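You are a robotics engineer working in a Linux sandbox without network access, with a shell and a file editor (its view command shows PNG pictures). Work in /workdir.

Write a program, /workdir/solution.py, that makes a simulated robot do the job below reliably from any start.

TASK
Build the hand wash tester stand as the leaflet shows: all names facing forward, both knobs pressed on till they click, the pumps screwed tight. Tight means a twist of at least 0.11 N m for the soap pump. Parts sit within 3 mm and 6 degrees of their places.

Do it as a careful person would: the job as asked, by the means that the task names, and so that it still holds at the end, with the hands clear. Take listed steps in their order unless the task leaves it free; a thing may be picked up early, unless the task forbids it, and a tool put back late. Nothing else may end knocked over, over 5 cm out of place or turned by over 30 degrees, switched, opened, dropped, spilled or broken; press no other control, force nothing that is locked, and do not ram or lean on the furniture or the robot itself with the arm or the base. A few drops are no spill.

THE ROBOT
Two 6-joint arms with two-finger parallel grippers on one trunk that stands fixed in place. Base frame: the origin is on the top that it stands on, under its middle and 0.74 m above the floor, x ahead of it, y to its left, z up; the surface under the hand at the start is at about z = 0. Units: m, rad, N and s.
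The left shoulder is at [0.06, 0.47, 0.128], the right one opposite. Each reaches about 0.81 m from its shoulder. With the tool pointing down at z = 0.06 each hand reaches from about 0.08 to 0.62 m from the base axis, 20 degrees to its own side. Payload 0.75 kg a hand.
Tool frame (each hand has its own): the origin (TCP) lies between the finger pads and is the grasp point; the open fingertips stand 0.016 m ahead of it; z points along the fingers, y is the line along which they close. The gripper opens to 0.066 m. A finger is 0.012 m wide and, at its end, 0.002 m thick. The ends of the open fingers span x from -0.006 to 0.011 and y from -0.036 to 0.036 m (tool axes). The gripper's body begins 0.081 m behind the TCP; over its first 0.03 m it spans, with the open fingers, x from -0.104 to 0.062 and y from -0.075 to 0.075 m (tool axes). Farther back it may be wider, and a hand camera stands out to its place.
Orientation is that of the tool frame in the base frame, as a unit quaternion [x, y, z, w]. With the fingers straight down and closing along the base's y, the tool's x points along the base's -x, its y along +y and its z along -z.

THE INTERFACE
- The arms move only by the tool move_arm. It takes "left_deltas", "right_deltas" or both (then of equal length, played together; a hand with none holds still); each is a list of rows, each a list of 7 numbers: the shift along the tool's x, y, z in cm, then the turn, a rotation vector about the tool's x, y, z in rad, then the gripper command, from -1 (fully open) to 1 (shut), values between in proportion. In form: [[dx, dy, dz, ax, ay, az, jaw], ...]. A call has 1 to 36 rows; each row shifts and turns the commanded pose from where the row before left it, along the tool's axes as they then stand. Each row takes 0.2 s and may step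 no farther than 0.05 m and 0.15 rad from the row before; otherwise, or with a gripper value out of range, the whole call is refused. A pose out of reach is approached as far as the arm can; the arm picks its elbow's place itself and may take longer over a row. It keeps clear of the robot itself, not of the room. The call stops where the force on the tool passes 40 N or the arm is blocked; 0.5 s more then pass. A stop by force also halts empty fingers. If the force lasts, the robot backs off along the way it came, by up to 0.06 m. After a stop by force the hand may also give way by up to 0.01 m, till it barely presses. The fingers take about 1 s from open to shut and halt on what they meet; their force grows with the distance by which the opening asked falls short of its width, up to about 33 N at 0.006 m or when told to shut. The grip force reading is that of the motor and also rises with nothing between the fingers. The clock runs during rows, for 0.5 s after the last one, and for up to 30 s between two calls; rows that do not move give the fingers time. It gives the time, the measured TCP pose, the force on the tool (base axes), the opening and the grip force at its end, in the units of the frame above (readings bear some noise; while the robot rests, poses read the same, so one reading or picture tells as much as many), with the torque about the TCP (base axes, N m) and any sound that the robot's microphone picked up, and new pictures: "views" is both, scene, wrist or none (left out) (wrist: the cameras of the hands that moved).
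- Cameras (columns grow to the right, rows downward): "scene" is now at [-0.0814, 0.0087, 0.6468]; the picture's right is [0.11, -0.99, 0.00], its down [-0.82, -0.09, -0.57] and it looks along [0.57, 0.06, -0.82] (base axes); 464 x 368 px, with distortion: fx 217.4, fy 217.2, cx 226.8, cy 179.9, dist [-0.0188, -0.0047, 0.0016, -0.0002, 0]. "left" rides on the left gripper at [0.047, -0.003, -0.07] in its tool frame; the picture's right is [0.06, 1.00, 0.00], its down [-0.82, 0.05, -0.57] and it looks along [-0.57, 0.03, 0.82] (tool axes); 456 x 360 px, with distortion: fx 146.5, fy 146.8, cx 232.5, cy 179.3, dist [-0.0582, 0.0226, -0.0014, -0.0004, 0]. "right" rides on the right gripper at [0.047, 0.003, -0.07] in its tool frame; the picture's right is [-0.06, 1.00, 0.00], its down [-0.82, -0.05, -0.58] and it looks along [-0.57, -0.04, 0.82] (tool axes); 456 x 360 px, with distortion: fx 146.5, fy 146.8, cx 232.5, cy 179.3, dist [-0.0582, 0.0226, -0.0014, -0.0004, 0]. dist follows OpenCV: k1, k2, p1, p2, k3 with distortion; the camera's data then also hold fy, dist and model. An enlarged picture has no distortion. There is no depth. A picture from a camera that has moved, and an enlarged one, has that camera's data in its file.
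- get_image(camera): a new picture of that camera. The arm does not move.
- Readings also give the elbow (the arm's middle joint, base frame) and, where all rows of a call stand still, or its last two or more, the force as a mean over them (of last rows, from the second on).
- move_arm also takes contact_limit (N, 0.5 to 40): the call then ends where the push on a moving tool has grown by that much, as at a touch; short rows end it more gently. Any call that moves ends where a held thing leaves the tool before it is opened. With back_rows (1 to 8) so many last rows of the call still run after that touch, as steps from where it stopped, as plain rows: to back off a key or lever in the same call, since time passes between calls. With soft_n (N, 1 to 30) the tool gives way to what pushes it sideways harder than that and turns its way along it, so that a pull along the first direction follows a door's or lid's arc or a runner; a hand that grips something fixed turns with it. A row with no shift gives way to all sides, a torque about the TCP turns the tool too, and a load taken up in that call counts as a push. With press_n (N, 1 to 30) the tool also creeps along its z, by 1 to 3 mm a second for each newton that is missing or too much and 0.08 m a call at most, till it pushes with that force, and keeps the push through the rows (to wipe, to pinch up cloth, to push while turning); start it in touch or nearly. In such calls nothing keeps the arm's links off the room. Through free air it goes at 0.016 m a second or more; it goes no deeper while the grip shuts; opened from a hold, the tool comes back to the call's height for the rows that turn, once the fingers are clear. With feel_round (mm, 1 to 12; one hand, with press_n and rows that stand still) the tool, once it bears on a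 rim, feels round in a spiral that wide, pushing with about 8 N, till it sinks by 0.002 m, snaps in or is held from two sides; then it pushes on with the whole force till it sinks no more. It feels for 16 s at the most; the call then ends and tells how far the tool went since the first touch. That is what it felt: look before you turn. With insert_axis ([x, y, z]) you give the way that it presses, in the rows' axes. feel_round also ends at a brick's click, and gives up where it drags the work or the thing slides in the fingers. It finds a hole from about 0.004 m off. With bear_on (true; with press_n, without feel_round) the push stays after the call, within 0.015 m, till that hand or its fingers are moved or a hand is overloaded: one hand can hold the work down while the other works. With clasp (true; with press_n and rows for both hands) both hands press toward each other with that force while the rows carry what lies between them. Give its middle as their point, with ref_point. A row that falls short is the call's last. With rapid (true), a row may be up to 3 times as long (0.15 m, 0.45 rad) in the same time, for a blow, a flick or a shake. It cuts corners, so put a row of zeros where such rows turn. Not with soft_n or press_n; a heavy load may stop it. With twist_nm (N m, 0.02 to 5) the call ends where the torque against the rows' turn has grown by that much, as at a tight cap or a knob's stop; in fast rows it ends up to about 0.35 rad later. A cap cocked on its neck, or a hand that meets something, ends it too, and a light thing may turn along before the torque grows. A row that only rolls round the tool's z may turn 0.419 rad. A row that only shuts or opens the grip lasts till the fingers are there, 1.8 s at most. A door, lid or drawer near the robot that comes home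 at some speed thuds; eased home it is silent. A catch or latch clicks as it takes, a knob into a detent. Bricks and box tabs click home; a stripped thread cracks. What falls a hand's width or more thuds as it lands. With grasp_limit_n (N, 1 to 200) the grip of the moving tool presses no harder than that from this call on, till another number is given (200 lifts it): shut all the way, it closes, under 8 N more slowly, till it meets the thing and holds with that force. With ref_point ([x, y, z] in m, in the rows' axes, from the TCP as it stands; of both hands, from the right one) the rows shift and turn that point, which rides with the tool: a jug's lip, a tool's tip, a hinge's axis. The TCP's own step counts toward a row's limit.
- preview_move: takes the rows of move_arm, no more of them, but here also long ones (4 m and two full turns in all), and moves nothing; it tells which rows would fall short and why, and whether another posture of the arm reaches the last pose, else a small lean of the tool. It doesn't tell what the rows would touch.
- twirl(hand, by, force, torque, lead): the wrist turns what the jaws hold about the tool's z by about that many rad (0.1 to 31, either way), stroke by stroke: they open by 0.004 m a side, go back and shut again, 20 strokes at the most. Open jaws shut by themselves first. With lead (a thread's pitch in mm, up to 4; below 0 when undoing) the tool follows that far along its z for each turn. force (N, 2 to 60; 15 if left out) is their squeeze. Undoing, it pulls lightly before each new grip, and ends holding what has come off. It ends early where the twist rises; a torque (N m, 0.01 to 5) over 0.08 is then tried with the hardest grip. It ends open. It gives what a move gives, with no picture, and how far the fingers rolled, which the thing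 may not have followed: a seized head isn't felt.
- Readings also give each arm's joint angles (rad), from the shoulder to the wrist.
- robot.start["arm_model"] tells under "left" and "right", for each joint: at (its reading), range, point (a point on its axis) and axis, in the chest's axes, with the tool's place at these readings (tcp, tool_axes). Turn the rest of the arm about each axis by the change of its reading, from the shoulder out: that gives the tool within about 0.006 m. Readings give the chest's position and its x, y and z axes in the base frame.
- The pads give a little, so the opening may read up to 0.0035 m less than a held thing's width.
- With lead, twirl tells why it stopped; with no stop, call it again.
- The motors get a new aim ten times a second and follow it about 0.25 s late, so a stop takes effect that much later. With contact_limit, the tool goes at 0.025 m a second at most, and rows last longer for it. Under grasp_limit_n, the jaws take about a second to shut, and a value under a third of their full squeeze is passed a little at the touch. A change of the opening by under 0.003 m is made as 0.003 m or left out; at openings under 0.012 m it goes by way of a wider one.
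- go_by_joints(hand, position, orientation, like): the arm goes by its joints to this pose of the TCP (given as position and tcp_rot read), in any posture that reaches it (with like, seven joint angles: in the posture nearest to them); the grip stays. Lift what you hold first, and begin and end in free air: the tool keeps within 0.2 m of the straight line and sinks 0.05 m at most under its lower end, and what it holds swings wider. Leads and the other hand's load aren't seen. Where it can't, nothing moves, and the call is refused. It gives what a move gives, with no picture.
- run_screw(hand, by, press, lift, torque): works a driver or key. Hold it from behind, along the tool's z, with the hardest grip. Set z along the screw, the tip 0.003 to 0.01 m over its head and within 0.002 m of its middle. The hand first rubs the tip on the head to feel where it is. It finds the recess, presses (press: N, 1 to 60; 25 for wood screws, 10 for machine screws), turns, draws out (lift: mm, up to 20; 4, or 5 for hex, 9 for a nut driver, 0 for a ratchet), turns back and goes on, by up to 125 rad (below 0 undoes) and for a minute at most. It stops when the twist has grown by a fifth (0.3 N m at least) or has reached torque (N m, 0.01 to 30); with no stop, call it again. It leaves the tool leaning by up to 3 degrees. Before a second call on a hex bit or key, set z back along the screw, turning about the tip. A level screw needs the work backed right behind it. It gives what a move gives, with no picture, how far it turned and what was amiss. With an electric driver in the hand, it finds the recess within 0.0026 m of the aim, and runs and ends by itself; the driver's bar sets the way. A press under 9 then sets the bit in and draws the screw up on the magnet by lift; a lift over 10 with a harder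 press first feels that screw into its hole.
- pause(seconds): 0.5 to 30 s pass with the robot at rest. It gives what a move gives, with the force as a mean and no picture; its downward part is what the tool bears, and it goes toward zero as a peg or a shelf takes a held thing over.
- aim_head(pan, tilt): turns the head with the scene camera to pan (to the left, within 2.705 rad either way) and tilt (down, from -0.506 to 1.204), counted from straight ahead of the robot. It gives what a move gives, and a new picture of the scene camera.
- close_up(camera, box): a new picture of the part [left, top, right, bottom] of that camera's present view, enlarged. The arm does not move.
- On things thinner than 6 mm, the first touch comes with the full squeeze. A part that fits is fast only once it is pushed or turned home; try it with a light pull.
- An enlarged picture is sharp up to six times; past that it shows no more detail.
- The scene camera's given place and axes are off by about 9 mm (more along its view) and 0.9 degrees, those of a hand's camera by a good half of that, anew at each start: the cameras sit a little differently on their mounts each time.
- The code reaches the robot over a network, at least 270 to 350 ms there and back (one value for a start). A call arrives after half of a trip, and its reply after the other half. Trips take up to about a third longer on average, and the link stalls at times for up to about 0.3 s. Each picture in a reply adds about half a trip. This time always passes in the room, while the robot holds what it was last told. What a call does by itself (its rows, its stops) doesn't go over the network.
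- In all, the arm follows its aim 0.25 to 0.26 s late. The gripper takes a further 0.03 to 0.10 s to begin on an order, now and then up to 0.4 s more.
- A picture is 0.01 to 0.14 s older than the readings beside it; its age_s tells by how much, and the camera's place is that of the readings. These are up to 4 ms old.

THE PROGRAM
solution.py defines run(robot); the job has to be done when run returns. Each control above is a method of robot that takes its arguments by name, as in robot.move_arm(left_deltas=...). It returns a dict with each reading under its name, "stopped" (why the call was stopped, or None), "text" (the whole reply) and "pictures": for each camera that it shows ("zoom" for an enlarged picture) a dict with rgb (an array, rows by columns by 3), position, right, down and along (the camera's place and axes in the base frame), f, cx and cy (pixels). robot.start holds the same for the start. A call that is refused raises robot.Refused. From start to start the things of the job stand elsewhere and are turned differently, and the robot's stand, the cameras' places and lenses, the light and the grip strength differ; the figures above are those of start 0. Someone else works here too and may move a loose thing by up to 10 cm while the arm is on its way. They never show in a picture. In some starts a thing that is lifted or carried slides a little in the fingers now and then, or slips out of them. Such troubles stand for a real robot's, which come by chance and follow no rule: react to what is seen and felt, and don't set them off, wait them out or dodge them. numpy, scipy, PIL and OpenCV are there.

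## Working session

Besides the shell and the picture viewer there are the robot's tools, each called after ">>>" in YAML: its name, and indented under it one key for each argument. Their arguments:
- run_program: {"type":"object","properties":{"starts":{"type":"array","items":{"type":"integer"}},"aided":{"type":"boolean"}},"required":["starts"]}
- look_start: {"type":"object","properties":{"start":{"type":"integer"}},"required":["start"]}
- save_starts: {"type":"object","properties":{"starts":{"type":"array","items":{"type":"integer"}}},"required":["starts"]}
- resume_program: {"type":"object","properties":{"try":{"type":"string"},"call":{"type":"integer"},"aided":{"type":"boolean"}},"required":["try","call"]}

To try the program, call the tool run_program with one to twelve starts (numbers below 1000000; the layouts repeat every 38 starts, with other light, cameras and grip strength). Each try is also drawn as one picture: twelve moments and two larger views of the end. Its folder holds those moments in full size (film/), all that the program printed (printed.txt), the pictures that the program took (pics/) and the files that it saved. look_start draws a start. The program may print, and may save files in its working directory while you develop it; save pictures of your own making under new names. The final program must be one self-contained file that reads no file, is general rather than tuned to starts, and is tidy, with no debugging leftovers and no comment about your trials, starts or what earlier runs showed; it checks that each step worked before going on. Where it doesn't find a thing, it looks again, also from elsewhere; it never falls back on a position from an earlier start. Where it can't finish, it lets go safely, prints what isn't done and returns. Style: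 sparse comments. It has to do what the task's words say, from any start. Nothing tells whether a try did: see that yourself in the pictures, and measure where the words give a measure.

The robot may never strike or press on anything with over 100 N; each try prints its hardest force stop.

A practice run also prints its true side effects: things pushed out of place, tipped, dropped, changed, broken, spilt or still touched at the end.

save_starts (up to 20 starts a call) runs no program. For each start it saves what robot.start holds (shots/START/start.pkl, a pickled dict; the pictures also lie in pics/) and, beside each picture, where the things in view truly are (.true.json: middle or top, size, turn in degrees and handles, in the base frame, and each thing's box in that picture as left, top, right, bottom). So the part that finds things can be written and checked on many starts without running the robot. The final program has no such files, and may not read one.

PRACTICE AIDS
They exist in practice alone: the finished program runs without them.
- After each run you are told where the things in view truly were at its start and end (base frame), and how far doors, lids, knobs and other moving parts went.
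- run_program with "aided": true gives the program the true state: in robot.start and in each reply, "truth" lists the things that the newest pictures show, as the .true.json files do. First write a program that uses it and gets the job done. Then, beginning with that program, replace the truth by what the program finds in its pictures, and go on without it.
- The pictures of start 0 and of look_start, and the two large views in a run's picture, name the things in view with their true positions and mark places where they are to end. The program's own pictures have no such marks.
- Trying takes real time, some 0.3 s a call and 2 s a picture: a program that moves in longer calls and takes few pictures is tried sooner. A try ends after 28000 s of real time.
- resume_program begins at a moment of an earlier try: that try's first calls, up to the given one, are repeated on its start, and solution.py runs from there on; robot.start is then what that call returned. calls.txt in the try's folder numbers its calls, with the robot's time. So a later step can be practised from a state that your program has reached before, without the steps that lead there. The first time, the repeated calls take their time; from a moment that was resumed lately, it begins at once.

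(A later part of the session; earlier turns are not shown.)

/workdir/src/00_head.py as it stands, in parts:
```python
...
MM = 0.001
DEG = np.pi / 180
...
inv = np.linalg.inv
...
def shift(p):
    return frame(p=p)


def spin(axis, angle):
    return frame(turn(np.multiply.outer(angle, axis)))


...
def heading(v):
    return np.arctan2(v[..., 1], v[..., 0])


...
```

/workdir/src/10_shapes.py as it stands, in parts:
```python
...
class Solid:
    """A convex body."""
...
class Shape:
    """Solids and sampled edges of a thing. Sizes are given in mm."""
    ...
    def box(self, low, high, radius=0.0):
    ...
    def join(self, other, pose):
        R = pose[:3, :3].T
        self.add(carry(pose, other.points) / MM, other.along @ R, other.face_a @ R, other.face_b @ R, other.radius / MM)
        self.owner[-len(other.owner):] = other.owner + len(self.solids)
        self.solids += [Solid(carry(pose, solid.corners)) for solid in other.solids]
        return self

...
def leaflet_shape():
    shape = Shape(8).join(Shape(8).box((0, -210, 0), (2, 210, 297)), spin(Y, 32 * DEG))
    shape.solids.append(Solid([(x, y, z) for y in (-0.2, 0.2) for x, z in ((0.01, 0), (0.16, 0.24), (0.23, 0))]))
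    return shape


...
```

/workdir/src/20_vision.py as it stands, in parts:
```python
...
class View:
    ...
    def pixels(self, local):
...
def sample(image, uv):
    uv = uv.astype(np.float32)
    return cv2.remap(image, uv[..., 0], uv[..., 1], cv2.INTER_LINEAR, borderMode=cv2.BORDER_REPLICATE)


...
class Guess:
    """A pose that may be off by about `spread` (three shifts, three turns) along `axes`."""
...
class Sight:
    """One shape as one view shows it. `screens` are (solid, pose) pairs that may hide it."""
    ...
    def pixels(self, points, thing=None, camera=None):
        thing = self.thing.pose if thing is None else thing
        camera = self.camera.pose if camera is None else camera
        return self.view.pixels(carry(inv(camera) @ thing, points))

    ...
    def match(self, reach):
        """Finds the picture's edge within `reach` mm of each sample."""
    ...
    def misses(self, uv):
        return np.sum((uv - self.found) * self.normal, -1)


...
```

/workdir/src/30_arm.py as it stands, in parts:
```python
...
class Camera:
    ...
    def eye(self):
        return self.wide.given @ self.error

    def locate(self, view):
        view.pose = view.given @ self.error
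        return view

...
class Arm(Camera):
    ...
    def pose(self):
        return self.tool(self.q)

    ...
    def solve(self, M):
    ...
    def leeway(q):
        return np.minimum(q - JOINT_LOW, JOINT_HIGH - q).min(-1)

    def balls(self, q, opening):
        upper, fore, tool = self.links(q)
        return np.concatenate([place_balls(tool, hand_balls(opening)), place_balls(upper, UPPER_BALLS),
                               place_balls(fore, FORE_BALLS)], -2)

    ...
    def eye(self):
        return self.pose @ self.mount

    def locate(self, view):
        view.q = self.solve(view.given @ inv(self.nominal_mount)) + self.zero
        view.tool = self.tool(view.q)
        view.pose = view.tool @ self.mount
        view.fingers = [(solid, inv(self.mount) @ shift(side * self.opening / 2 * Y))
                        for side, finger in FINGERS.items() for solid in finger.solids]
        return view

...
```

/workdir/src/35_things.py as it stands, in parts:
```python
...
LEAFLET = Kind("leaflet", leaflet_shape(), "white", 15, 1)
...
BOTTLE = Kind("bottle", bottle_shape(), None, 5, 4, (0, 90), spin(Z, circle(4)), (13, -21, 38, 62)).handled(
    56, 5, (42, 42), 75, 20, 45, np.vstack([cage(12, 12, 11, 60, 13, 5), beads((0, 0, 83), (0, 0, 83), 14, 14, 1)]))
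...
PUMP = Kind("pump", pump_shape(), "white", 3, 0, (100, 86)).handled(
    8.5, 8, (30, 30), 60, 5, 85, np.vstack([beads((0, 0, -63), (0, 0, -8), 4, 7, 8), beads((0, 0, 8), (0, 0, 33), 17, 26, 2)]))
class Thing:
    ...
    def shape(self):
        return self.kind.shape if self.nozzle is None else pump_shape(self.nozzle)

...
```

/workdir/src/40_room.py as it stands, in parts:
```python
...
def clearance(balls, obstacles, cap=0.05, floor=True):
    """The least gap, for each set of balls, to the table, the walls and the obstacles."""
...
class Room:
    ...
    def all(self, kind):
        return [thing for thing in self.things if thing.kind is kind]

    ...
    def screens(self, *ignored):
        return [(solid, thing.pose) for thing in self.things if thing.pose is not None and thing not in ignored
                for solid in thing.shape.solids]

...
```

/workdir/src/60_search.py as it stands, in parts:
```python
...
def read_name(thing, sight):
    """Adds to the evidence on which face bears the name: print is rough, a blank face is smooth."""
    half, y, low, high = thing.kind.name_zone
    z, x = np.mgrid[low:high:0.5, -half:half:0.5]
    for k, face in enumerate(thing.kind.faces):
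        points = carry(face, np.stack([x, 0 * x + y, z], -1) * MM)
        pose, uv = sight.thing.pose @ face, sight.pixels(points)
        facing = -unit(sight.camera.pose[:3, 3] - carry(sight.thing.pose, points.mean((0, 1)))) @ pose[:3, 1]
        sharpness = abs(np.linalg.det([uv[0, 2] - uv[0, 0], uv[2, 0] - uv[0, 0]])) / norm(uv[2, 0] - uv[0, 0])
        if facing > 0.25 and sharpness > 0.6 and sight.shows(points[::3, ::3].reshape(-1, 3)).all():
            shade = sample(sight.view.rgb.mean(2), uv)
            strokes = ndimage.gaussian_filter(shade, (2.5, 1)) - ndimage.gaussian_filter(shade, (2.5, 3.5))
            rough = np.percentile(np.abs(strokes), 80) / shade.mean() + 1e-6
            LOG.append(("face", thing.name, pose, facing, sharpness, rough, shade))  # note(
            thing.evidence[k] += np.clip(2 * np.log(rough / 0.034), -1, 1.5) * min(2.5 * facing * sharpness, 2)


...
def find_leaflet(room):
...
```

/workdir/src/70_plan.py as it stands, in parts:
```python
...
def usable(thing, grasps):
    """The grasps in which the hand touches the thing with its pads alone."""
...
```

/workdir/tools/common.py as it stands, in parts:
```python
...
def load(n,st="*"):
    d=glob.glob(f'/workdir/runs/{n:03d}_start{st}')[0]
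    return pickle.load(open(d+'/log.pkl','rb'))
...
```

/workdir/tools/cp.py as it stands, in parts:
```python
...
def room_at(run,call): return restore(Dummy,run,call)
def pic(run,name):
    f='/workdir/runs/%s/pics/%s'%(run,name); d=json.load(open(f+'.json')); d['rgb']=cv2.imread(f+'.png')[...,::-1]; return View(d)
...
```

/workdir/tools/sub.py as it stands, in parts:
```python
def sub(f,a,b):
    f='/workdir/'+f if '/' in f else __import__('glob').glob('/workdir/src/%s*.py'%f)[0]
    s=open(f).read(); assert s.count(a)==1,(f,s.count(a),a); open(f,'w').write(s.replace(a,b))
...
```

```bash
cd /workdir; cat src/85_screwing.py src/90_job.py; cat exp/debug.py exp/full.py exp/res.py tools/mk.sh tools/cp.py tools/dbg.sh tools/fits.py tools/plan_test.py
```

```text
# ---------------------------------------------------------------- screwing pumps on

THREAD, THREAD_LEAD, PITCH, COLLAR = 4 * np.pi, 8 * DEG, 0.004 / (2 * np.pi), 0.022


def nozzle_angle(pump):
    """How far the nozzle of a pump on the stand is turned from the front, anticlockwise."""
    return wrap(heading(pump.seat[:3, 0]) + (pump.nozzle or 0))


def advance(room, pump, angle, threaded):
    """Books a clockwise turn of a pump on the stand."""
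    pump.wound = max(pump.wound + angle * threaded, 0)
    height = THREAD_TOP * MM - min(pump.wound, THREAD) * PITCH
    pump.seat = shift((*pump.seat[:2, 3], height)) @ spin(Z, nozzle_angle(pump) - angle)
    pump.pose, pump.nozzle = room.base.pose @ pump.seat, 0


def see_pump(room, arm, pump):
    """Looks down on a pump on its bottle: where its nozzle points, and whether it sits straight."""
    look_at_stand(room, arm)
    advance(room, pump, 0, False)
    view, screens = arm.shoot(carry(pump.pose, cage(26, 26, 0, 42, 0, 2)[:, :3])), room.screens(pump)
    tipping = 1 if pump.wound > 5 else 8
    body = fit_from_many(Sight(view, PUMP.shape, "white", Guess(pump.pose, (1.5, 1.5, 3, tipping, tipping, 0)), screens=screens))
    find_nozzle(pump, body)
    whole = Sight(view, pump_shape(0), "white", Guess(body.thing.pose @ spin(Z, pump.nozzle or 0), (1, 1, 1, 1, 1, 8)), screens=screens)
    fit([whole], (2, 1.2, 0.8))
    error, pump.nozzle = offset(pump.pose, whole.thing.pose, pump.pose[:3, 3]), 0
    note("pump", body.share, whole.share, error / U6, show=[whole])
    if whole.share < 0.45:
        raise Lost(pump) if pump.failures % 2 and not pump.wound else Failed("the pump isn't seen on its bottle")
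    pump.crooked = between(whole.thing.pose[:3, 2], Z) > 6 * DEG
    advance(room, pump, -error[5], pump.wound > 0)


def over_collar(room, arm, pump, backward):
    """Where to grip the collar: beside the nozzle, and so that the wrist has the longest stroke."""
    angles = heading(pump.pose[:3, 1]) + (pump.nozzle or 0) + np.add.outer([0, np.pi], np.linspace(-0.3, 0.3, 13)).ravel()
    tools, q = from_above(room, arm, pump, COLLAR, angles, 0.042)
    if not len(tools):
        raise Failed("no hand reaches over that pump")
    return tools[np.argmax(q[:, 5]) if backward else np.argmin(q[:, 5])]


def stroke_left(arm):
    return JOINT_HIGH[5] - 0.02 + arm.zero[5] - arm.q[5]


def roll(room, arm, pump, angle, pace, twist):
    """Turns the gripped collar along its thread. True if that ends because the twist has grown by so much."""
    start = arm.q[5]
    angle = np.clip(angle, JOINT_LOW[5] + arm.zero[5] - start, stroke_left(arm))
    reply = arm.press(3, int(abs(angle) / pace) + 3, angle, twist_nm=twist, ref_point=PADS.tolist())
    advance(room, pump, arm.q[5] - start, True)
    note("rolled", arm.q[5] - start, pump.wound, (carry(arm.pose, PADS) - pump.pose[:3, 3] - COLLAR * Z) / MM, arm.reading("torque")[2])
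    if arm.opening < 0.026:
        raise Failed("the fingers came off the pump")
    return "torque" in (reply["stopped"] or "")


def turn_back(room, arm, pump, angle):
    """Lifts the gripped pump just off its thread and turns it anticlockwise, as far as the wrist can."""
    start, angle = arm.pose, min(angle, arm.q[5] - arm.zero[5] - JOINT_LOW[5])
    parts = int(angle / 1.8) + 1
    for _ in range(parts):
        here = shift(carry(start, PADS) - carry(arm.pose, PADS)) @ arm.pose
        for lift in np.arange(2, 9) * MM:
            if (arm.pose - start)[2, 3] < 0.0018:
                arm.glide(shift(lift * Z) @ here)
        arm.send(arm.aim @ shift(PADS) @ spin(Z, np.linspace(0, -angle / parts, 14)[1:]) @ shift(-PADS), twist_nm=0.16)
        advance(room, pump, -angle / parts, False)
        note("turned", angle, (carry(arm.pose, PADS) - carry(start, PADS)) / MM)
    arm.press(4, 8)


def wind(room, arm, pump):
    """One stroke with the collar gripped: fast while the thread runs free, slowly at its end. True if it is tight."""
    early = pump.wound < THREAD - 0.45 and roll(room, arm, pump, THREAD - 0.3 - pump.wound, 0.12, 0.16)
    if stroke_left(arm) < 0.9 or not (roll(room, arm, pump, 1.2, 0.037, 0.16) and roll(room, arm, pump, 0.3, 0.037, 0.16)):
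        return False
    if early and pump.wound < 0.4 * THREAD:
        roll(room, arm, pump, -pump.wound, 0.08, 0.14)
        pump.wound, pump.crooked = 0, True
        raise Failed("the pump jams on its thread")
    return True


def screw(room, pump):
    """Screws a pump tight, with a new grip for each stroke. It starts facing forward, so it ends that way too."""
    arm, above, tight, lead = nearest_arm(room, pump, COLLAR), shift(0.05 * Z), False, 0
    arm.jaw = OPEN
    visit(room, arm, above @ over_collar(room, arm, pump, not pump.wound))
    for stroke in range(11):
        see_pump(room, arm, pump)
        if tight:
            pump.done = True
            return
        askew = abs(nozzle_angle(pump) - lead) > 5 * DEG + lead / 2
        backward = not pump.wound and (askew or pump.crooked) and stroke < 4
        tool = over_collar(room, arm, pump, backward)
        room.travel(arm, above @ tool, 0.008)
        reach_in(arm, tool, 0.042, 0.045)
        arm.grip(0, grasp_limit_n=200 if backward else 14 + 4 * max(stroke - 6, 0))
        note("collar", arm.opening * 1000, (arm.pose - tool)[:3, 3] / MM, nozzle_angle(pump), pump.wound)
        if not 0.026 < arm.opening < 0.033:
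            raise Failed("the fingers missed the pump's collar")
        if backward:
            lead = THREAD_LEAD
            turn_back(room, arm, pump, askew * ((lead - nozzle_angle(pump)) % (2 * np.pi)))
        else:
            tight = wind(room, arm, pump)
        let_go(arm, 0.05)
    raise Failed("the pump doesn't get tight")


# ---------------------------------------------------------------- the job

def get_ready(room):
    room.park()
    room.head.wide = View(room.link.call("aim_head", pan=0, tilt=1.0)["pictures"]["scene"])
    find_leaflet(room)
    find_base(room)
    if not calibrate(room, room.base):
        raise Failed("the hands' pictures of the base don't agree")
    room.ready = True


def next_thing(room):
    """In the leaflet's order; within a step, far places first, and things that gave trouble last."""
    for kind in (BOTTLE, TILE, BAR, KNOB, PUMP):
        things = [thing for thing in room.all(kind) if not thing.done]
        if things:
            def rank(thing):
                far = carry(room.base.pose, thing.seat[:3, 3])[1] if kind.sides and room.base.pose is not None else 0
                return thing.failures + thing.detours - 3 * thing.placed, far
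            return room.bearer.held if room.bearer else min(things, key=rank)


def work_on(room, thing):
    if room.bearer:
        check_base(room)
    else:
        refresh(room, thing)
    checkpoint(room)  # note(
    if not thing.placed:
        bring(room, thing)
    elif thing.kind is BAR:
        thing.done = True
    else:
        {KNOB: press_home, PUMP: screw}.get(thing.kind, check_name)(room, thing)


def recover(room):
    """Frees the hands after a failed step. A thing that is still held stays in the hand."""
    for arm in room.arms:
        with suppress(Failed):
            arm.take_over()
            if arm.held:
                arm.grip(0)
                check_hold(arm)
        for _ in range(4 if arm.held else 2):
            with suppress(Failed):
                if arm.pose[2, 3] < 0.2:
                    if not arm.held and arm.jaw < arm.opening - 0.002:
                        arm.grip(arm.opening + NARROW)
                    arm.glide(shift(0.025 * Z) @ arm.pose if arm.held else arm.pose @ shift(-0.03 * Z))


def leave(room):
    """Puts down what is still held and takes the hands away."""
    arm = room.bearer
    if arm:
        with suppress(Failed):
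            room.park(arm)
            arm.glide(shift(-way_out(arm.held.kind, arm.origin @ arm.grasp)) @ arm.origin, step=0.005, contact_limit=18)
        with suppress(Failed):
            let_go(arm, 0.06)
    for arm in room.arms:
        with suppress(Failed):
            room.park(arm)


def carry_out(room):
    while thing := next_thing(room) if room.ready else room.base:
        if thing.failures + thing.detours > 8:
            return
        try:
            work_on(room, thing) if room.ready else get_ready(room)
        except Failed as failure:
            print(f"{thing.name}: {failure}")
            note("FAILED", thing.name, str(failure))
            thing.failures += 1
            recover(room)


def run(robot):
    room = Room(robot)
    for arm in room.arms:
        arm.take_over()
    carry_out(room)
    leave(room)
    undone = [thing.name for thing in room.things if thing.kind in (BOTTLE, TILE, BAR, KNOB, PUMP) and not thing.done]
    print("Not done: " + ", ".join(undone) if undone else "The stand is built.")
    finale(room)  # note(
import pickle, time, os
np.set_printoptions(precision=2,suppress=True,linewidth=220)
U6=np.array([MM]*3+[DEG]*3)
LOG=[]; _out=open('debug.txt','w'); _now=[0,0]; TRUTH={}; _n=[0]; _t0=time.time()
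def note(*a,show=None):
    tag=''
    if show:
        _n[0]+=1; tag='#%d'%_n[0]; im=(np.clip(show[0].view.rgb/2,0,1)**0.7*255).astype(np.uint8)
        for si in show:
            if not len(getattr(si,'points',[])): continue
            uv=si.pixels(si.points); good=getattr(si,'good',[])
            if len(good)!=len(uv): good=np.ones(len(uv),bool)
            for p,g in zip(uv,good): cv2.circle(im,tuple(int(x) for x in np.clip(p*16,-1e5,1e5)),9,(0,255,0) if g else (255,0,0),-1,cv2.LINE_AA,4)
        cv2.putText(im,tag+' '+' '.join(x for x in a if isinstance(x,str)),(2,12),0,.45,(255,255,0))
        os.makedirs('fits',exist_ok=True); si=show[0]; v=si.view
        if hasattr(v,'raw'): pickle.dump(dict(a=a,raw=dict(v.raw,rgb=cv2.imencode('.png',v.raw['rgb'])[1]),pose=v.pose,tool=getattr(v,'tool',None),fingers=[(x.corners,p) for x,p in v.fingers],tone=si.tone_name,guess=si.thing.__dict__,screens=[(x.corners,p) for x,p in si.screens],truth=TRUTH.get('now')),open('fits/%03d.pkl'%_n[0],'wb'))
        cv2.imwrite('fits/%03d.jpg'%_n[0],im[...,::-1],[1,93])
    print('[%d %.0fs]'%tuple(_now)+tag,*[round(float(x),3) if isinstance(x,(float,np.floating)) else x for x in a],file=_out,flush=True)
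_call=Link.call
def _logged(self,name,**k):
    _now[0]+=1
    r=_call(self,name,**k); _now[1]=self.state['time_s']
    if 'truth' in r: TRUTH['now']=r['truth']; TRUTH.setdefault('all',{}).update({(t['name'],*t['centre']):t for t in r['truth']})
    extra=[l for l in r['text'].split('\n') if not l.startswith(('left_','right_','chest','head pan','time_s','left joints allow','right joints allow')) and 'times; it has' not in l and l.strip()]
    if extra and name not in('get_image','go_by_joints','aim_head'): note('   >>',name,{a:b for a,b in k.items() if 'deltas' not in a and a!='insert_axis'},' | '.join(extra).replace('; the commanded pose is now the measured one','.').replace('it sank and bears again, or is held from two sides','SANK').replace(' tool went since the first touch',''))
    return r
Link.call=_logged
def frozen(x):
    if isinstance(x,View): return dict(x.__dict__,rgb=x.rgb.astype(np.float16),fingers=[(s.corners,p) for s,p in x.fingers],maps={},raw=None)
    return type(x)(frozen(y) for y in x) if isinstance(x,(list,tuple)) else x
def dump(room):
    pickle.dump(dict(log=frozen(LOG),truth=list(TRUTH.get('all',{}).values()),things=[(t.name,t.pose,t.evidence) for t in room.things]),open('log.pkl','wb'))
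    note('real time',time.time()-_t0,'cpu',time.process_time())
_AK=('zero','mount','nominal_mount','aim','jaw','bias','grasp','wide','origin')
def checkpoint(room):
    th=[{k:v for k,v in t.__dict__.items() if k!='kind'} for t in room.things]
    arms=[dict({k:frozen(getattr(a,k)) for k in _AK},held=room.things.index(a.held) if a.held else None) for a in room.arms]
    pickle.dump((th,arms,room.head.error,frozen(room.head.wide)),open('cp_%d.pkl'%_now[0],'wb')); note('CHECKPOINT',_now[0])
def thawed(d):
    v=View.__new__(View); v.__dict__.update(d); v.rgb=v.rgb.astype(np.float32); v.fingers=[(Solid(c),p) for c,p in d['fingers']]; v.maps={}; return v
def restore(robot,run,call):
    th,arms,err,wide=pickle.load(open('/workdir/runs/%s/cp_%d.pkl'%(run,call),'rb'))
    class R: start=pickle.load(open('/workdir/shots/4/start.pkl','rb'))
    room=Room(R); room.link.robot=robot; room.link.state=robot.start; _now[0]=call
    room.link.call('pause',seconds=.5); room.unseen=[]; room.ready=True
    for t,d in zip(room.things,th): t.__dict__.update(d)
    for a,d in zip(room.arms,arms): a.__dict__.update(d); a.wide=thawed(d['wide']); a.held=None if d['held'] is None else room.things[d['held']]
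    room.head.error,room.head.wide=err,thawed(wide)
    return room
def pump_truth(room,t):
    if 'now' not in TRUTH: return ''
    r=room.link.call('get_image',camera='scene')
    x=min([x for x in r['truth'] if 'pump' in x['name']],key=lambda x:norm(np.array(x['centre'])-t.middle)); return x['centre'],x['yaw'],x['tilt']
def finale(room):
    checkpoint(room)
    if room.base.pose is not None:
        v=room.head.shoot(carry(room.base.pose,cage(160,55,0,140,0,2)[:,:3]),0); cv2.imwrite('end.png',v.raw['rgb'][...,::-1])
    note('END real',time.time()-_t0,'cpu',time.process_time())
def run(robot):
    room=restore(robot,RUN,CALL)
    if RUN<'021':
        for t in room.things: t.done=t.done or t.placed and t.kind is not PUMP
    carry_out(room); leave(room); finale(room)
#!/bin/sh
# mk.sh eN [run call]
cd /workdir; (cat src/*.py exp/debug.py; echo "RUN,CALL='$2',${3:-0}"; cat exp/$1.py) > solution.py; python -m py_compile solution.py
# offline: room from a checkpoint, views from pics
exec(open('/workdir/tools/dev.py').read())
import os,json; os.makedirs('/tmp/w',exist_ok=True); os.chdir('/tmp/w'); exec(open('/workdir/exp/debug.py').read())
class Dummy:
    start=pickle.load(open('/workdir/shots/4/start.pkl','rb')); Refused=KeyError
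    def pause(**k): return Dummy.start
def room_at(run,call): return restore(Dummy,run,call)
def pic(run,name):
    f='/workdir/runs/%s/pics/%s'%(run,name); d=json.load(open(f+'.json')); d['rgb']=cv2.imread(f+'.png')[...,::-1]; return View(d)
def logged(run,n,shape):
    d=pickle.load(open('/workdir/runs/%s/fits/%03d.pkl'%(run,n),'rb')); v=View(dict(d['raw'],rgb=cv2.imdecode(d['raw']['rgb'],1))); v.pose=d['pose']; v.tool=d['tool']; v.fingers=[(Solid(c),p) for c,p in d['fingers']]
    g=Guess(np.eye(4)); g.__dict__.update(d['guess']); s=Sight(v,shape,d['tone'],g,screens=[(Solid(c),p) for c,p in d['screens']]); s.truth=d['truth']; s.a=d['a']; return s
#!/bin/sh
# dbg.sh run_start [from-call] [to-call]
awk -v a=${2:-0} -v b=${3:-99999} '{n=substr($1,2)+0} n>=a && n<=b' /workdir/runs/$1/debug.txt | sed -E 's/(base.*\]) \[.*\]$/\1/; s/ +/ /g; s/\[ /[/g; s/([0-9]\.[0-9])[0-9]([] ])/\1\2/g; s/^\[([0-9]+) [0-9]+s\]/\1/' | cut -c1-220
# fits.py run cols  start:n,n  start:n ...
import sys,cv2,numpy as np
sys.path.insert(0,'/workdir/tools')
from common import grid,save
ims=[]
for a in sys.argv[3:]:
    s,ns=a.split(':')
    for n in ns.split(','): ims.append(cv2.imread('/workdir/runs/%03d_start%s/fits/%03d.jpg'%(int(sys.argv[1]),s,int(n)))[...,::-1])
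save(grid(ims,int(sys.argv[2])))
exec(open('/workdir/tools/cp.py').read())
def from_truth(st):
    room=Room(Dummy); room.unseen=[]
    d=json.load(open('/workdir/shots/%d/pics/000_scene.true.json'%st)); d=d if isinstance(d,list) else d['things']
    for t in room.things:
        c=[x for x in d if x['name'].split()[-1]==t.name.split()[-1] and (t.tone not in COLOURS or t.tone in x['name']) and x['centre'][1]>-.46]
        if t.kind is LEAFLET: t.pose=shift(.52*X); continue
        if t.kind is BAR_REST: continue
        if t.kind is HOLDER:
            v=View(pickle.load(open('/workdir/shots/%d/start.pkl'%st,'rb'))['pictures']['scene'])
            o=[o for o in candidates(room,[v],t) if -.4<o[1][1,3]<-.15]
            if o: t.pose=max(o,key=lambda o:o[0])[1]; print('holder',t.pose[:2,3],end=' ')
            continue
        if not c: print('(no %s)'%t.name,end=' '); continue
        x=c[0]; d.remove(x); yaw=x['yaw']*DEG
        if t.kind is PUMP and x['centre'][2]>.04: t.pose=shift((*x['centre'][:2],HOLDER_TOP*MM)); t.crooked=True; t.nozzle=yaw; continue
        if t.kind is PUMP: yaw+=45*DEG; t.nozzle=np.pi/2
        t.pose=shift((*x['centre'][:2],0))@spin(Z,yaw)@t.rest; t.evidence[0]=2
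    return room
if __name__=='__main__':
 for st in map(int,sys.argv[1:]):
  print(st,end=': '); room=from_truth(st); t0=time.time()
  for kind in (BOTTLE,TILE,BAR,KNOB,PUMP):
   for i in range(16):
    todo=[t for t in room.all(kind) if not t.placed and t.pose is not None and t.failures<2]
    if not todo: break
    t=min(todo,key=lambda t:(t.failures,-norm(t.middle-carry(room.base.pose,t.seat[:3,3])) if kind.sides else 0))
    try: arm,g,seat_,pose=plan(room,t,feasible(room,t,t.pose[None]))
    except Failed as f: print('FAIL',t.name,t.middle,end=' | '); t.failures+=1; continue
    if pose is None: pose=room.base.pose@seat_; t.seat=seat_; t.placed=True
    else: print('DETOUR',t.name,end=' | '); pass
    m=[merits(room,arm,t,p[None],g[None])[0,0] for p in (t.pose,pose)]
    if min(m)<-3.5: print(t.name,np.round(m,1),end=' | ')
    t.pose=pose; t.crooked=False
    if t.placed and kind is PUMP: t.nozzle=0; t.seat=shift(t.seat[:3,3]-.008*Z); t.pose=room.base.pose@t.seat
  print('LEFT',[t.name for t in room.things[4:] if not t.placed],'%.0fs'%(time.time()-t0),flush=True)
```

```bash
cd /workdir; cat tools/dev.py tools/common.py tools/sub.py; python - <<'E'
import json
d=json.load(open('/workdir/shots/0/pics/000_scene.true.json')); d=d if isinstance(d,list) else d['things']
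for x in d: print(x)
E
ls runs/023_start0 | head -30; ls runs/023_start0/pics | head -40
```

```text
# loads src/*.py into this namespace, plus drawing helpers
import glob, pickle, sys, time
for _f in sorted(glob.glob('/workdir/src/*.py')): exec(compile(open(_f).read(),_f,'exec'))
sys.path.insert(0,'/workdir/tools')
from common import load, save, grid, tpose, gam, up, lg
np.set_printoptions(precision=2,suppress=True,linewidth=200)
U6=np.array([MM]*3+[DEG]*3)
def views(L,tag):
    out=[]
    for n,k,r in L:
        if k.get('tag')==tag:
            v=View(list(r['pictures'].values())[0]); v.k=k; v.truth=r.get('truth'); out.append(v)
    return out
def draw(sights,s=2,crop=False):
    im=up((np.clip(sights[0].view.rgb/2,0,1)**0.7*255).astype(np.uint8),s)
    for si in sights:
        if not hasattr(si,'points') or not len(si.points): continue
        uv=si.pixels(si.points); good=getattr(si,'good',np.ones(len(uv),bool))
        if len(good)!=len(uv): good=np.ones(len(uv),bool)
        for p,g in zip(uv,good): cv2.circle(im,tuple(int(x) for x in np.clip(((p+.5)*s-.5)*16,-1e5,1e5)),16,(0,255,0) if g else (255,0,0),-1,cv2.LINE_AA,4)
    return im
def geometry_step(sights,make,p,lens=True):
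    """one Gauss-Newton step on shape parameters (dict), poses marginalised"""
    keys=list(p); shapes=[make({**p,k:p[k]+0.02}) for k in keys]; s0=make(p)
    n=len(keys)+4; H=np.eye(n)*1e-2; b=np.zeros(n); rms=[]
    if not lens: H[-4:-1,-4:-1]*=1e9
    for s in sights:
        uv=s.pixels(s.points); m=s.misses(uv); J=[]
        eye=carry(inv(s.thing.pose),s.camera.pose[:3,3])
        if not len(m): continue
        d=unit(s.points-s0.points[s.index])
        for sh in shapes:
            P=s.points+sh.points[s.index]-s0.points[s.index]+d*(sh.radius-s0.radius)[s.index,None]
            J.append((s.misses(s.pixels(P))-m)/0.02)
        z=s.view.focal[0]/146.5
        J+= [s.normal[:,0]*z,s.normal[:,1]*z,np.sum((uv-s.view.centre)*s.normal,1)*0.01,s.outline*1.0]
        J=np.array(J); K=np.vstack([(s.misses(s.varied(s.points,g,g.u+1e-3*np.eye(6)))-m)/1e-3 for g in (s.thing,s.camera)])
        w=s.weight/(1+(m/np.maximum(0.7,0.3*s.scale))**2)**2*4
        A=(K*w)@K.T+np.eye(12)*0.2; C=(J*w)@K.T
        H+=(J*w)@J.T-C@inv(A)@C.T; b+=J@(w*m)-C@inv(A)@(K@(w*m)); rms.append(np.sqrt(np.sum(w*m*m)/w.sum()))
    d=-np.linalg.solve(H,b); sd=np.sqrt(np.diag(inv(H)))
    print('rms %.3f'%np.mean(rms),' '.join('%s=%.2f(%.2f)'%(k,p[k]+d[i],sd[i]) for i,k in enumerate(keys)),'cx,cy,f%,bloom',d[-4:],sd[-4:])
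    return {k:p[k]+d[i] for i,k in enumerate(keys)}
import numpy as np, pickle, cv2, glob, sys
from scipy.spatial.transform import Rotation as Rot
from PIL import Image
np.set_printoptions(precision=4,suppress=True,linewidth=180)
def rx(a): return Rot.from_rotvec([a,0,0]).as_matrix()
def ry(a): return Rot.from_rotvec([0,a,0]).as_matrix()
def rz(a): return Rot.from_rotvec([0,0,a]).as_matrix()
def T(R,p):
    M=np.eye(4); M[:3,:3]=R; M[:3,3]=p; return M
def ap(M,P): return np.asarray(P)@M[:3,:3].T+M[:3,3]
def ex(v): return T(Rot.from_rotvec(v[3:6]).as_matrix(),v[:3])
def lg(M): return np.r_[M[:3,3],Rot.from_matrix(M[:3,:3]).as_rotvec()]
inv=np.linalg.inv
class Cam:
    def __init__(s,c):
        s.rgb=c['rgb']; s.f=c['f']; s.fy=c.get('fy',c['f']); s.cx=c['cx']; s.cy=c['cy']; s.dist=np.array(c.get('dist',[0]*5),float)
        R=np.array([c['right'],c['down'],c['along']]).T
        s.pose=T(Rot.from_matrix(R).as_matrix(),c['position'])
    def proj(s,P,pose=None):
        Q=ap(inv(s.pose if pose is None else pose),P); x=Q[...,0]/Q[...,2]; y=Q[...,1]/Q[...,2]
        k1,k2,p1,p2,k3=s.dist; r=x*x+y*y; k=1+k1*r+k2*r*r
        return np.stack([s.cx+s.f*(x*k+2*p1*x*y+p2*(r+2*x*x)),s.cy+s.fy*(y*k+p1*(r+2*y*y)+2*p2*x*y)],-1)
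def load(n,st="*"):
    d=glob.glob(f'/workdir/runs/{n:03d}_start{st}')[0]
    return pickle.load(open(d+'/log.pkl','rb'))
def ortho(cam,M,xr,yr,z,res=0.00025,pose=None):
    X,Y=np.meshgrid(np.arange(xr[0],xr[1],res),np.arange(yr[1],yr[0],-res))
    uv=cam.proj(ap(M,np.stack([X,Y,X*0+z],-1)),pose).astype(np.float32)
    return cv2.remap(cam.rgb,uv[...,0],uv[...,1],cv2.INTER_CUBIC)
def save(im,n='a'): Image.fromarray(np.ascontiguousarray(im)).save(f'/workdir/view/{n}.png')
def grid(ims,cols):
    h=max(i.shape[0] for i in ims); w=max(i.shape[1] for i in ims); rows=(len(ims)+cols-1)//cols
    M=np.zeros((rows*h,min(cols,len(ims))*w,3),np.uint8)
    for k,i in enumerate(ims): M[k//cols*h:k//cols*h+i.shape[0],k%cols*w:k%cols*w+i.shape[1]]=i
    return M
def pics(L,tag):
    out=[]
    for n,k,r in L:
        if k.get('tag')==tag:
            c=Cam(list(r['pictures'].values())[0]); c.k=k; c.truth=r.get('truth'); out.append(c)
    return out
def ruled(im,xr,yr,res,step=0.02):
    im=im.copy()
    for x in np.arange(np.ceil(xr[0]/step)*step,xr[1]-1e-9,step):
        u=int(round((x-xr[0])/res)); im[::6,min(u,im.shape[1]-1)]=(255,0,0); cv2.putText(im,'%d'%round(x*1000),(u,12),0,0.4,(255,255,0))
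    for y in np.arange(np.ceil(yr[0]/step+1e-6)*step,yr[1],step):
        v=int(round((yr[1]-y)/res)); im[min(v,im.shape[0]-1),::6]=(255,0,0); cv2.putText(im,'%d'%round(y*1000),(0,v),0,0.4,(255,255,0))
    return im
def tpose(truth,name,i=0):
    t=[t for t in truth if t['name']==name][i]
    return T(rz(np.radians(t['yaw'])),[*t['centre'][:2],t['foot_top_z'][0]])
gam=lambda im:(255*(im/255.)**0.6).astype(np.uint8)
up=lambda im,s=2:cv2.resize(im,None,fx=s,fy=s,interpolation=cv2.INTER_CUBIC)
def sub(f,a,b):
    f='/workdir/'+f if '/' in f else __import__('glob').glob('/workdir/src/%s*.py'%f)[0]
    s=open(f).read(); assert s.count(a)==1,(f,s.count(a),a); open(f,'w').write(s.replace(a,b))
def redef(f,name,new):
    import re
    f=__import__('glob').glob('/workdir/src/%s*.py'%f)[0]; s=open(f).read()
    m=re.search(r'^def %s\(.*?(?=^\S|\Z)'%name,s,re.S|re.M); assert m,name
    open(f,'w').write(s[:m.start()]+(new.strip('\n')+'\n\n\n' if new else '')+s[m.end():])
{'name': 'tester base', 'centre': [0.21, 0.047, 0.048], 'size': [0.304, 0.1, 0.097], 'yaw': -39.0, 'tilt': 0, 'foot_top_z': [0.0, 0.097], 'box': [175, 175, 268, 266]}
{'name': 'pink tester bottle', 'centre': [0.321, 0.244, 0.047], 'size': [0.042, 0.042, 0.094], 'yaw': 25.0, 'tilt': 0, 'foot_top_z': [0.0, 0.094], 'box': [162, 167, 180, 191]}
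{'name': 'pink scent tile', 'centre': [0.396, 0.367, 0.015], 'size': [0.044, 0.012, 0.03], 'yaw': -166.0, 'tilt': 0, 'foot_top_z': [0.0, 0.03], 'box': [141, 158, 148, 171]}
{'name': 'yellow tester bottle', 'centre': [0.581, 0.317, 0.047], 'size': [0.042, 0.042, 0.094], 'yaw': -138.0, 'tilt': 0, 'foot_top_z': [0.0, 0.094]}
{'name': 'yellow scent tile', 'centre': [0.234, 0.342, 0.015], 'size': [0.044, 0.012, 0.03], 'yaw': 30.0, 'tilt': 0, 'foot_top_z': [0.0, 0.03], 'box': [133, 195, 141, 211]}
{'name': 'green tester bottle', 'centre': [0.452, 0.2, 0.047], 'size': [0.042, 0.042, 0.094], 'yaw': 164.0, 'tilt': 0, 'foot_top_z': [0.0, 0.094], 'box': [182, 140, 199, 164]}
{'name': 'green scent tile', 'centre': [0.134, 0.22, 0.015], 'size': [0.044, 0.012, 0.03], 'yaw': 32.0, 'tilt': 0, 'foot_top_z': [0.0, 0.03], 'box': [159, 227, 169, 245]}
{'name': 'purple tester bottle', 'centre': [0.142, 0.334, 0.047], 'size': [0.042, 0.042, 0.094], 'yaw': -85.0, 'tilt': 0, 'foot_top_z': [0.0, 0.094], 'box': [113, 215, 139, 238]}
{'name': 'purple scent tile', 'centre': [0.434, 0.419, 0.015], 'size': [0.044, 0.012, 0.03], 'yaw': -169.0, 'tilt': 0, 'foot_top_z': [0.0, 0.03], 'box': [131, 149, 139, 162]}
{'name': 'locking bar', 'centre': [0.439, -0.004, 0.015], 'size': [0.3, 0.04, 0.007], 'yaw': -89.0, 'tilt': 0, 'foot_top_z': [0.012, 0.019], 'box': [205, 156, 286, 170]}
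{'name': 'soap pump', 'centre': [0.575, -0.312, 0.019], 'size': [0.03, 0.041, 0.107], 'yaw': -131.0, 'tilt': 100, 'foot_top_z': [-0.008, 0.046], 'box': [321, 144, 331, 155]}
{'name': 'soap pump', 'centre': [0.305, -0.21, 0.019], 'size': [0.03, 0.041, 0.107], 'yaw': 129.0, 'tilt': 100, 'foot_top_z': [-0.008, 0.046], 'box': [288, 192, 322, 204]}
{'name': 'soap pump', 'centre': [0.196, -0.242, 0.019], 'size': [0.03, 0.041, 0.107], 'yaw': 21.0, 'tilt': 100, 'foot_top_z': [-0.008, 0.046], 'box': [315, 215, 328, 246]}
{'name': 'soap pump', 'centre': [0.349, -0.301, 0.062], 'size': [0.03, 0.041, 0.107], 'yaw': -19.0, 'tilt': 0, 'foot_top_z': [0.008, 0.115], 'box': [331, 170, 349, 184]}
{'name': 'locking knob', 'centre': [0.415, -0.392, 0.009], 'size': [0.02, 0.02, 0.018], 'yaw': 114.0, 'tilt': 0, 'foot_top_z': [0.0, 0.018], 'box': [348, 175, 355, 182]}
{'name': 'locking knob', 'centre': [0.298, -0.38, 0.009], 'size': [0.02, 0.02, 0.018], 'yaw': -149.0, 'tilt': 0, 'foot_top_z': [0.0, 0.018], 'box': [352, 203, 359, 210]}
calls.txt
cp_105.pkl
cp_107.pkl
cp_131.pkl
cp_133.pkl
cp_156.pkl
cp_158.pkl
cp_180.pkl
cp_182.pkl
cp_204.pkl
cp_206.pkl
cp_229.pkl
cp_231.pkl
cp_253.pkl
cp_255.pkl
cp_277.pkl
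cp_279.pkl
cp_299.pkl
cp_300.pkl
cp_328.pkl
cp_347.pkl
cp_365.pkl
cp_385.pkl
cp_487.pkl
cp_507.pkl
cp_562.pkl
cp_581.pkl
cp_656.pkl
cp_659.pkl
cp_662.pkl
000_left.json
000_left.png
000_right.json
000_right.png
000_scene.json
000_scene.png
006_scene.json
006_scene.png
007_scene.json
007_scene.png
008_scene.json
008_scene.png
009_zoom.json
009_zoom.png
011_zoom.json
011_zoom.png
014_left.json
014_left.png
017_left.json
017_left.png
019_left.json
019_left.png
022_left.json
022_left.png
025_left.json
025_left.png
028_left.json
028_left.png
031_left.json
031_left.png
033_left.json
033_left.png
036_left.json
036_left.png
042_right.json
042_right.png
044_right.json
044_right.png
047_right.json
047_right.png
```

```bash
cd /workdir; python tools/fits.py 23 3 0:1 1:1 2:1 7:1 9:1 14:1; grep -h leaflet runs/023_start*/debug.txt | head
```

```text
[6 10s]#1 leaflet 0.579 [534.21  33.74   0.  ]
[6 10s]#1 leaflet 0.562 [518.44  46.62   0.  ]
[6 10s]#1 leaflet 0.511 [536.82  74.9    0.  ]
[6 10s]#1 leaflet 0.545 [512.     9.02   0.  ]
[6 10s]#1 leaflet 0.584 [500.48  55.62   0.  ]
[6 10s]#1 leaflet 0.719 [524.04 -27.16   0.  ]
```

View /workdir/view/a.png

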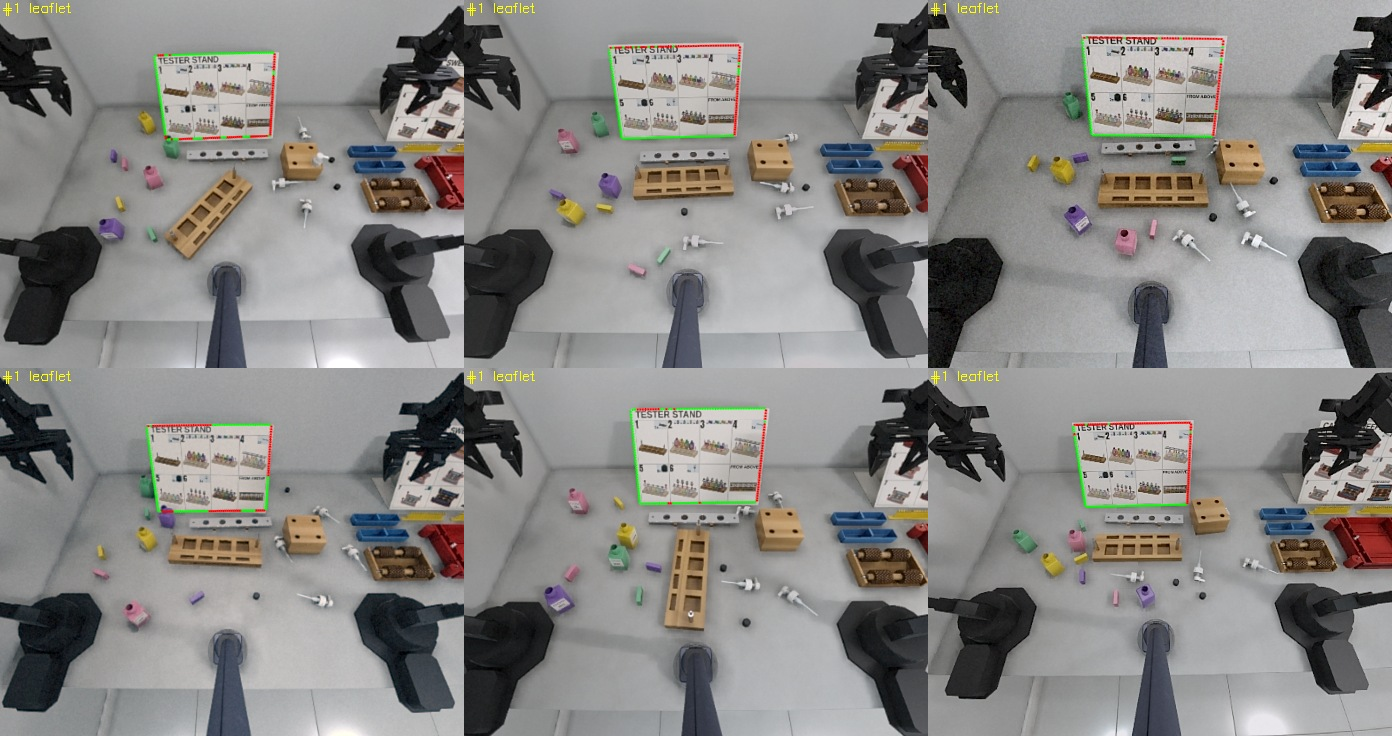

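```bash
cd /workdir; cat > /tmp/l.py <<'E'
exec(open('/workdir/tools/cp.py').read())
import re
def make(p): return Shape(8).join(Shape(8).box((0,-210,0),(2,210,297)),np.eye(4)) 
def mk(w,l,lean):
    s=Shape(8).box((0,-210,0),(2,210,297)); s.points=s.points*[1,w/420,l/297]; s.solids=[Solid(x.corners*[1,w/420,l/297]) for x in s.solids]
    return Shape(8).join(s,spin(Y,lean*DEG))
ims=[]
for st in (0,1,2,7,9,14):
    run='023_start%d'%st
    cps=sorted(int(re.findall(r'cp_(\d+)',f)[0]) for f in glob.glob('/workdir/runs/%s/cp_*'%run))
    room=room_at(run,cps[0]); L=room.all(LEAFLET)[0]
    names=sorted(os.path.basename(f)[:-4] for f in glob.glob('/workdir/runs/%s/pics/*_scene.png'%run))
    v=room.head.locate(pic(run,names[4]))
    def cost(x):
        g=Guess(shift((x[0],x[1],0))@spin(Z,x[2])); return g
    # lines: fit the four edges with free size
    x=np.array([*L.pose[:2,3]*1000,0,430,304,32.]); x[1]-=5
    for reach in (8,6,4,4):
        P=lambda x: shift((x[0]*MM,x[1]*MM,0))@spin(Z,x[2]*DEG)
        s=Sight(v,mk(*x[3:]),'white',Guess(P(x)),screens=room.screens(L)); s.reversed=-1; s.match(reach)
        def f(y):
            pts=mk(*y[3:]).points[s.index]; return s.misses(s.pixels(pts,P(y)))*np.sqrt(s.weight)
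        r=least_squares(f,x,loss='soft_l1',f_scale=.3); x=r.x
    print(st,names[4],x,np.sqrt(np.diag(inv(r.jac.T@r.jac)))*.3,np.median(abs(r.fun)))
E
python /tmp/l.py
```

```text
0 065_scene [528.59  15.84   1.5  424.5  302.71  30.51] [0.27 0.27 0.1  0.64 0.24 0.39] 0.08228624738042774
1 063_scene [526.75  33.62   2.12 424.9  302.86  30.49] [0.25 0.23 0.09 0.53 0.22 0.33] 0.08324225406461103
2 062_scene [526.73  -1.09  -0.96 438.74 304.12  31.79] [0.22 0.36 0.08 0.91 0.3  0.48] 0.07248773364352253
7 066_scene [497.98  67.23  -1.33 425.46 303.39  30.55] [0.27 0.27 0.1  0.59 0.22 0.36] 0.0840787815508085
9 062_scene [523.69 -19.98  -0.81 425.39 302.27  30.3 ] [0.3  0.25 0.1  0.54 0.25 0.33] 0.09269037346256884
14 062_scene [522.16  72.03   1.09 425.61 303.39  30.17] [0.26 0.26 0.1  0.62 0.24 0.38] 0.06819874154439486
```

```bash
cd /workdir
python - <<'E'
exec(open('/workdir/tools/sub.py').read())
sub('10','box((0, -210, 0), (2, 210, 297)), spin(Y, 32 * DEG))','box((0, -212.5, 0), (2, 212.5, 303)), spin(Y, 30.3 * DEG))')
sub('10','(0.16, 0.24), (0.23, 0)','(0.15, 0.24), (0.23, 0)')
sub('90','''don't agree")
''','''don't agree")
    find_leaflet(room)
''')
sub('60','''            thing.evidence[k] += np.clip(2''','''            if thing.kind is BOTTLE and cv2.resize(sample(sight.tone, uv), (2, 2), interpolation=cv2.INTER_AREA).max() > 0.6:
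                rough = 1e-6  # a label would cover the colour
            thing.evidence[k] += np.clip(2''')
E
cat > /tmp/p.py <<'E'
exec(open('/workdir/tools/cp.py').read())
import re
run='023_start7'
cps=sorted(int(re.findall(r'cp_(\d+)',f)[0]) for f in glob.glob('/workdir/runs/%s/cp_*'%run)); print(cps[-14:])
room=room_at(run,cps[-2])
for t in room.things:
    if t.pose is not None and (not t.placed): print(t.name,t.pose[:3,3]*1000,t.pose[:3,2],heading(t.pose[:3,0])/DEG,t.nozzle)
t=[t for t in room.all(PUMP) if not t.placed][0]
g=usable(t,PUMP.grasps); print(len(g),len(PUMP.grasps))
tools=t.pose@inv(g); ok=(abs(tools[:,2,1])<.55)&(tools[:,2,2]<-.1); print(ok.sum())
for arm in room.arms:
    q=arm.solve(tools[ok]); lee=arm.leeway(q)
    b=arm.balls(q,.038)*[1,1,1,1.15]
    gaps={o.name:clearance(b,[(s,o.pose) for s in o.shape.solids],.012,False) for o in room.things if o.pose is not None and o is not t}
    gaps['floor']=clearance(b,[],.012)
    G=np.array(list(gaps.values())); 
    for k in np.argsort(-G.min(0))[:10]: print(arm.name,tools[ok][k][:3,2],tools[ok][k][:3,0],'lee %.2f'%lee[k],{n:round(v[k]*1000,1) for n,v in gaps.items() if v[k]<.008})
E
python /tmp/p.py; grep -n "measure pump" runs/023_start7/debug.txt | head -12
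```

```text
[442, 464, 520, 538, 593, 596, 599, 602, 605, 608, 611, 614, 617, 619]
base [308.13  43.12   0.47] [ 0. -0.  1.] -92.28445731908657 None
leaflet [500.48  55.62   0.  ] [0. 0. 1.] 0.890171345104302 None
pump holder [ 358.1  -253.81    3.22] [-0. -0.  1.] 0.369056379257077 None
bar rest [433.    -7.98   0.  ] [0. 0. 1.] 91.91008156536385 None
pump [ 323.41 -182.74   19.37] [ 0.93  0.37 -0.05] 111.45356147251813 4.886921905584122
1506 1728
284
left [ 0.71 -0.13 -0.69] [-0.62 -0.59 -0.52] lee -0.20 {'base': np.float64(-0.6), 'pump holder': np.float64(6.3), 'floor': np.float64(3.8)}
left [ 0.59 -0.23 -0.77] [0.73 0.56 0.39] lee -0.20 {'base': np.float64(1.4), 'pump holder': np.float64(-2.5), 'bar': np.float64(4.4), 'floor': np.float64(4.9)}
left [ 0.71 -0.13 -0.69] [0.62 0.59 0.52] lee -0.20 {'base': np.float64(-2.8), 'bar': np.float64(3.7), 'floor': np.float64(4.3)}
left [ 0.71 -0.13 -0.69] [-0.62 -0.59 -0.52] lee -0.20 {'base': np.float64(-2.9), 'pump holder': np.float64(5.7), 'floor': np.float64(1.5)}
left [ 0.59 -0.23 -0.77] [0.73 0.56 0.39] lee -0.20 {'base': np.float64(-0.8), 'pump holder': np.float64(-3.2), 'bar': np.float64(1.7), 'floor': np.float64(2.1)}
left [ 0.59 -0.23 -0.77] [-0.73 -0.56 -0.39] lee -0.20 {'base': np.float64(7.0), 'pump holder': np.float64(-3.5), 'bar': np.float64(6.4), 'floor': np.float64(4.6)}
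left [ 0.59 -0.23 -0.77] [-0.73 -0.56 -0.39] lee -0.20 {'base': np.float64(5.0), 'pump holder': np.float64(-4.2), 'bar': np.float64(7.2), 'floor': np.float64(1.9)}
left [ 0.71 -0.13 -0.69] [0.62 0.59 0.52] lee -0.20 {'base': np.float64(-4.9), 'pump holder': np.float64(7.2), 'bar': np.float64(0.8), 'floor': np.float64(2.0)}
left [ 0.46 -0.33 -0.83] [-0.82 -0.51 -0.25] lee -0.20 {'base': np.float64(4.3), 'pump holder': np.float64(-7.8), 'bar': np.float64(-3.3), 'floor': np.float64(5.8)}
left [ 0.46 -0.33 -0.83] [-0.82 -0.51 -0.25] lee -0.20 {'base': np.float64(3.9), 'pump holder': np.float64(-7.8), 'bar': np.float64(-6.3), 'floor': np.float64(2.8)}
right [-0.62 -0.59 -0.52] [ 0.71 -0.13 -0.69] lee -0.16 {'base': np.float64(-1.4), 'pump holder': np.float64(-1.5), 'purple bottle': np.float64(2.3), 'floor': np.float64(5.3)}
right [-0.62 -0.59 -0.52] [ 0.71 -0.13 -0.69] lee -0.14 {'base': np.float64(-2.7), 'pump holder': np.float64(-3.6), 'purple bottle': np.float64(0.2), 'floor': np.float64(3.5)}
right [-0.78 -0.45 -0.44] [ 0.51 -0.04 -0.86] lee -0.22 {'base': np.float64(5.7), 'pump holder': np.float64(-3.7), 'floor': np.float64(-2.5)}
right [-0.68 -0.45 -0.59] [ 0.64  0.04 -0.77] lee -0.04 {'base': np.float64(2.4), 'pump holder': np.float64(-3.7), 'bar': np.float64(3.9)}
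right [-0.73 -0.56 -0.39] [ 0.59 -0.23 -0.77] lee -0.33 {'base': np.float64(-4.9), 'pump holder': np.float64(-1.9), 'bar rest': np.float64(-4.3), 'floor': np.float64(-2.9)}
right [-0.78 -0.45 -0.44] [ 0.51 -0.04 -0.86] lee -0.20 {'base': np.float64(4.6), 'pump holder': np.float64(-5.3), 'floor': np.float64(-4.1)}
right [-0.68 -0.45 -0.59] [ 0.64  0.04 -0.77] lee -0.02 {'base': np.float64(0.2), 'pump holder': np.float64(-5.3), 'bar': np.float64(6.2), 'purple bottle': np.float64(7.4), 'floor': np.float64(7.5)}
right [-0.56 -0.43 -0.71] [ 0.75  0.11 -0.66] lee 0.15 {'base': np.float64(4.0), 'pump holder': np.float64(-5.3), 'bar': np.float64(-4.9), 'purple bottle': np.float64(2.0)}
right [-0.73 -0.56 -0.39] [ 0.59 -0.23 -0.77] lee -0.31 {'base': np.float64(-6.3), 'pump holder': np.float64(-3.8), 'bar rest': np.float64(-3.7), 'floor': np.float64(-4.3)}
right [-0.56 -0.43 -0.71] [ 0.75  0.11 -0.66] lee 0.17 {'base': np.float64(1.1), 'pump holder': np.float64(-6.8), 'bar': np.float64(-6.8), 'purple bottle': np.float64(2.1), 'floor': np.float64(7.2)}
14:[57 137s]#12 measure pump holder 0.878 1.0 [-0.93  0.55  1.24  0.01  0.   -0.17]
38:[69 137s]#24 measure pump 0.862 1.0 [-0.1   0.58  0.49 -0.54  0.13 -0.26]
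40:[70 137s]#25 measure pump 0.829 1.0 [-0.23  0.36  0.2   0.11 -0.64  0.35]
42:[71 137s]#26 measure pump 0.722 1.0 [-0.27  0.34  0.03  0.07 -0.08 -0.59]
44:[72 137s]#27 measure pump 0.802 1.0 [-0.12  0.14  0.33  0.5  -0.54  0.51]
265:[322 869s]#146 measure pump 0.797 1.0 [-0.15 -0.09 -1.3  -0.97  0.12  0.2 ]
319:[426 1150s]#168 measure pump 0.849 1.0 [-0.86 -0.09 -1.69  0.16 -0.38  0.38]
370:[522 1407s]#189 measure pump 0.745 1.0 [ 0.07 -0.15 -1.49  0.6  -0.98  0.91]
```

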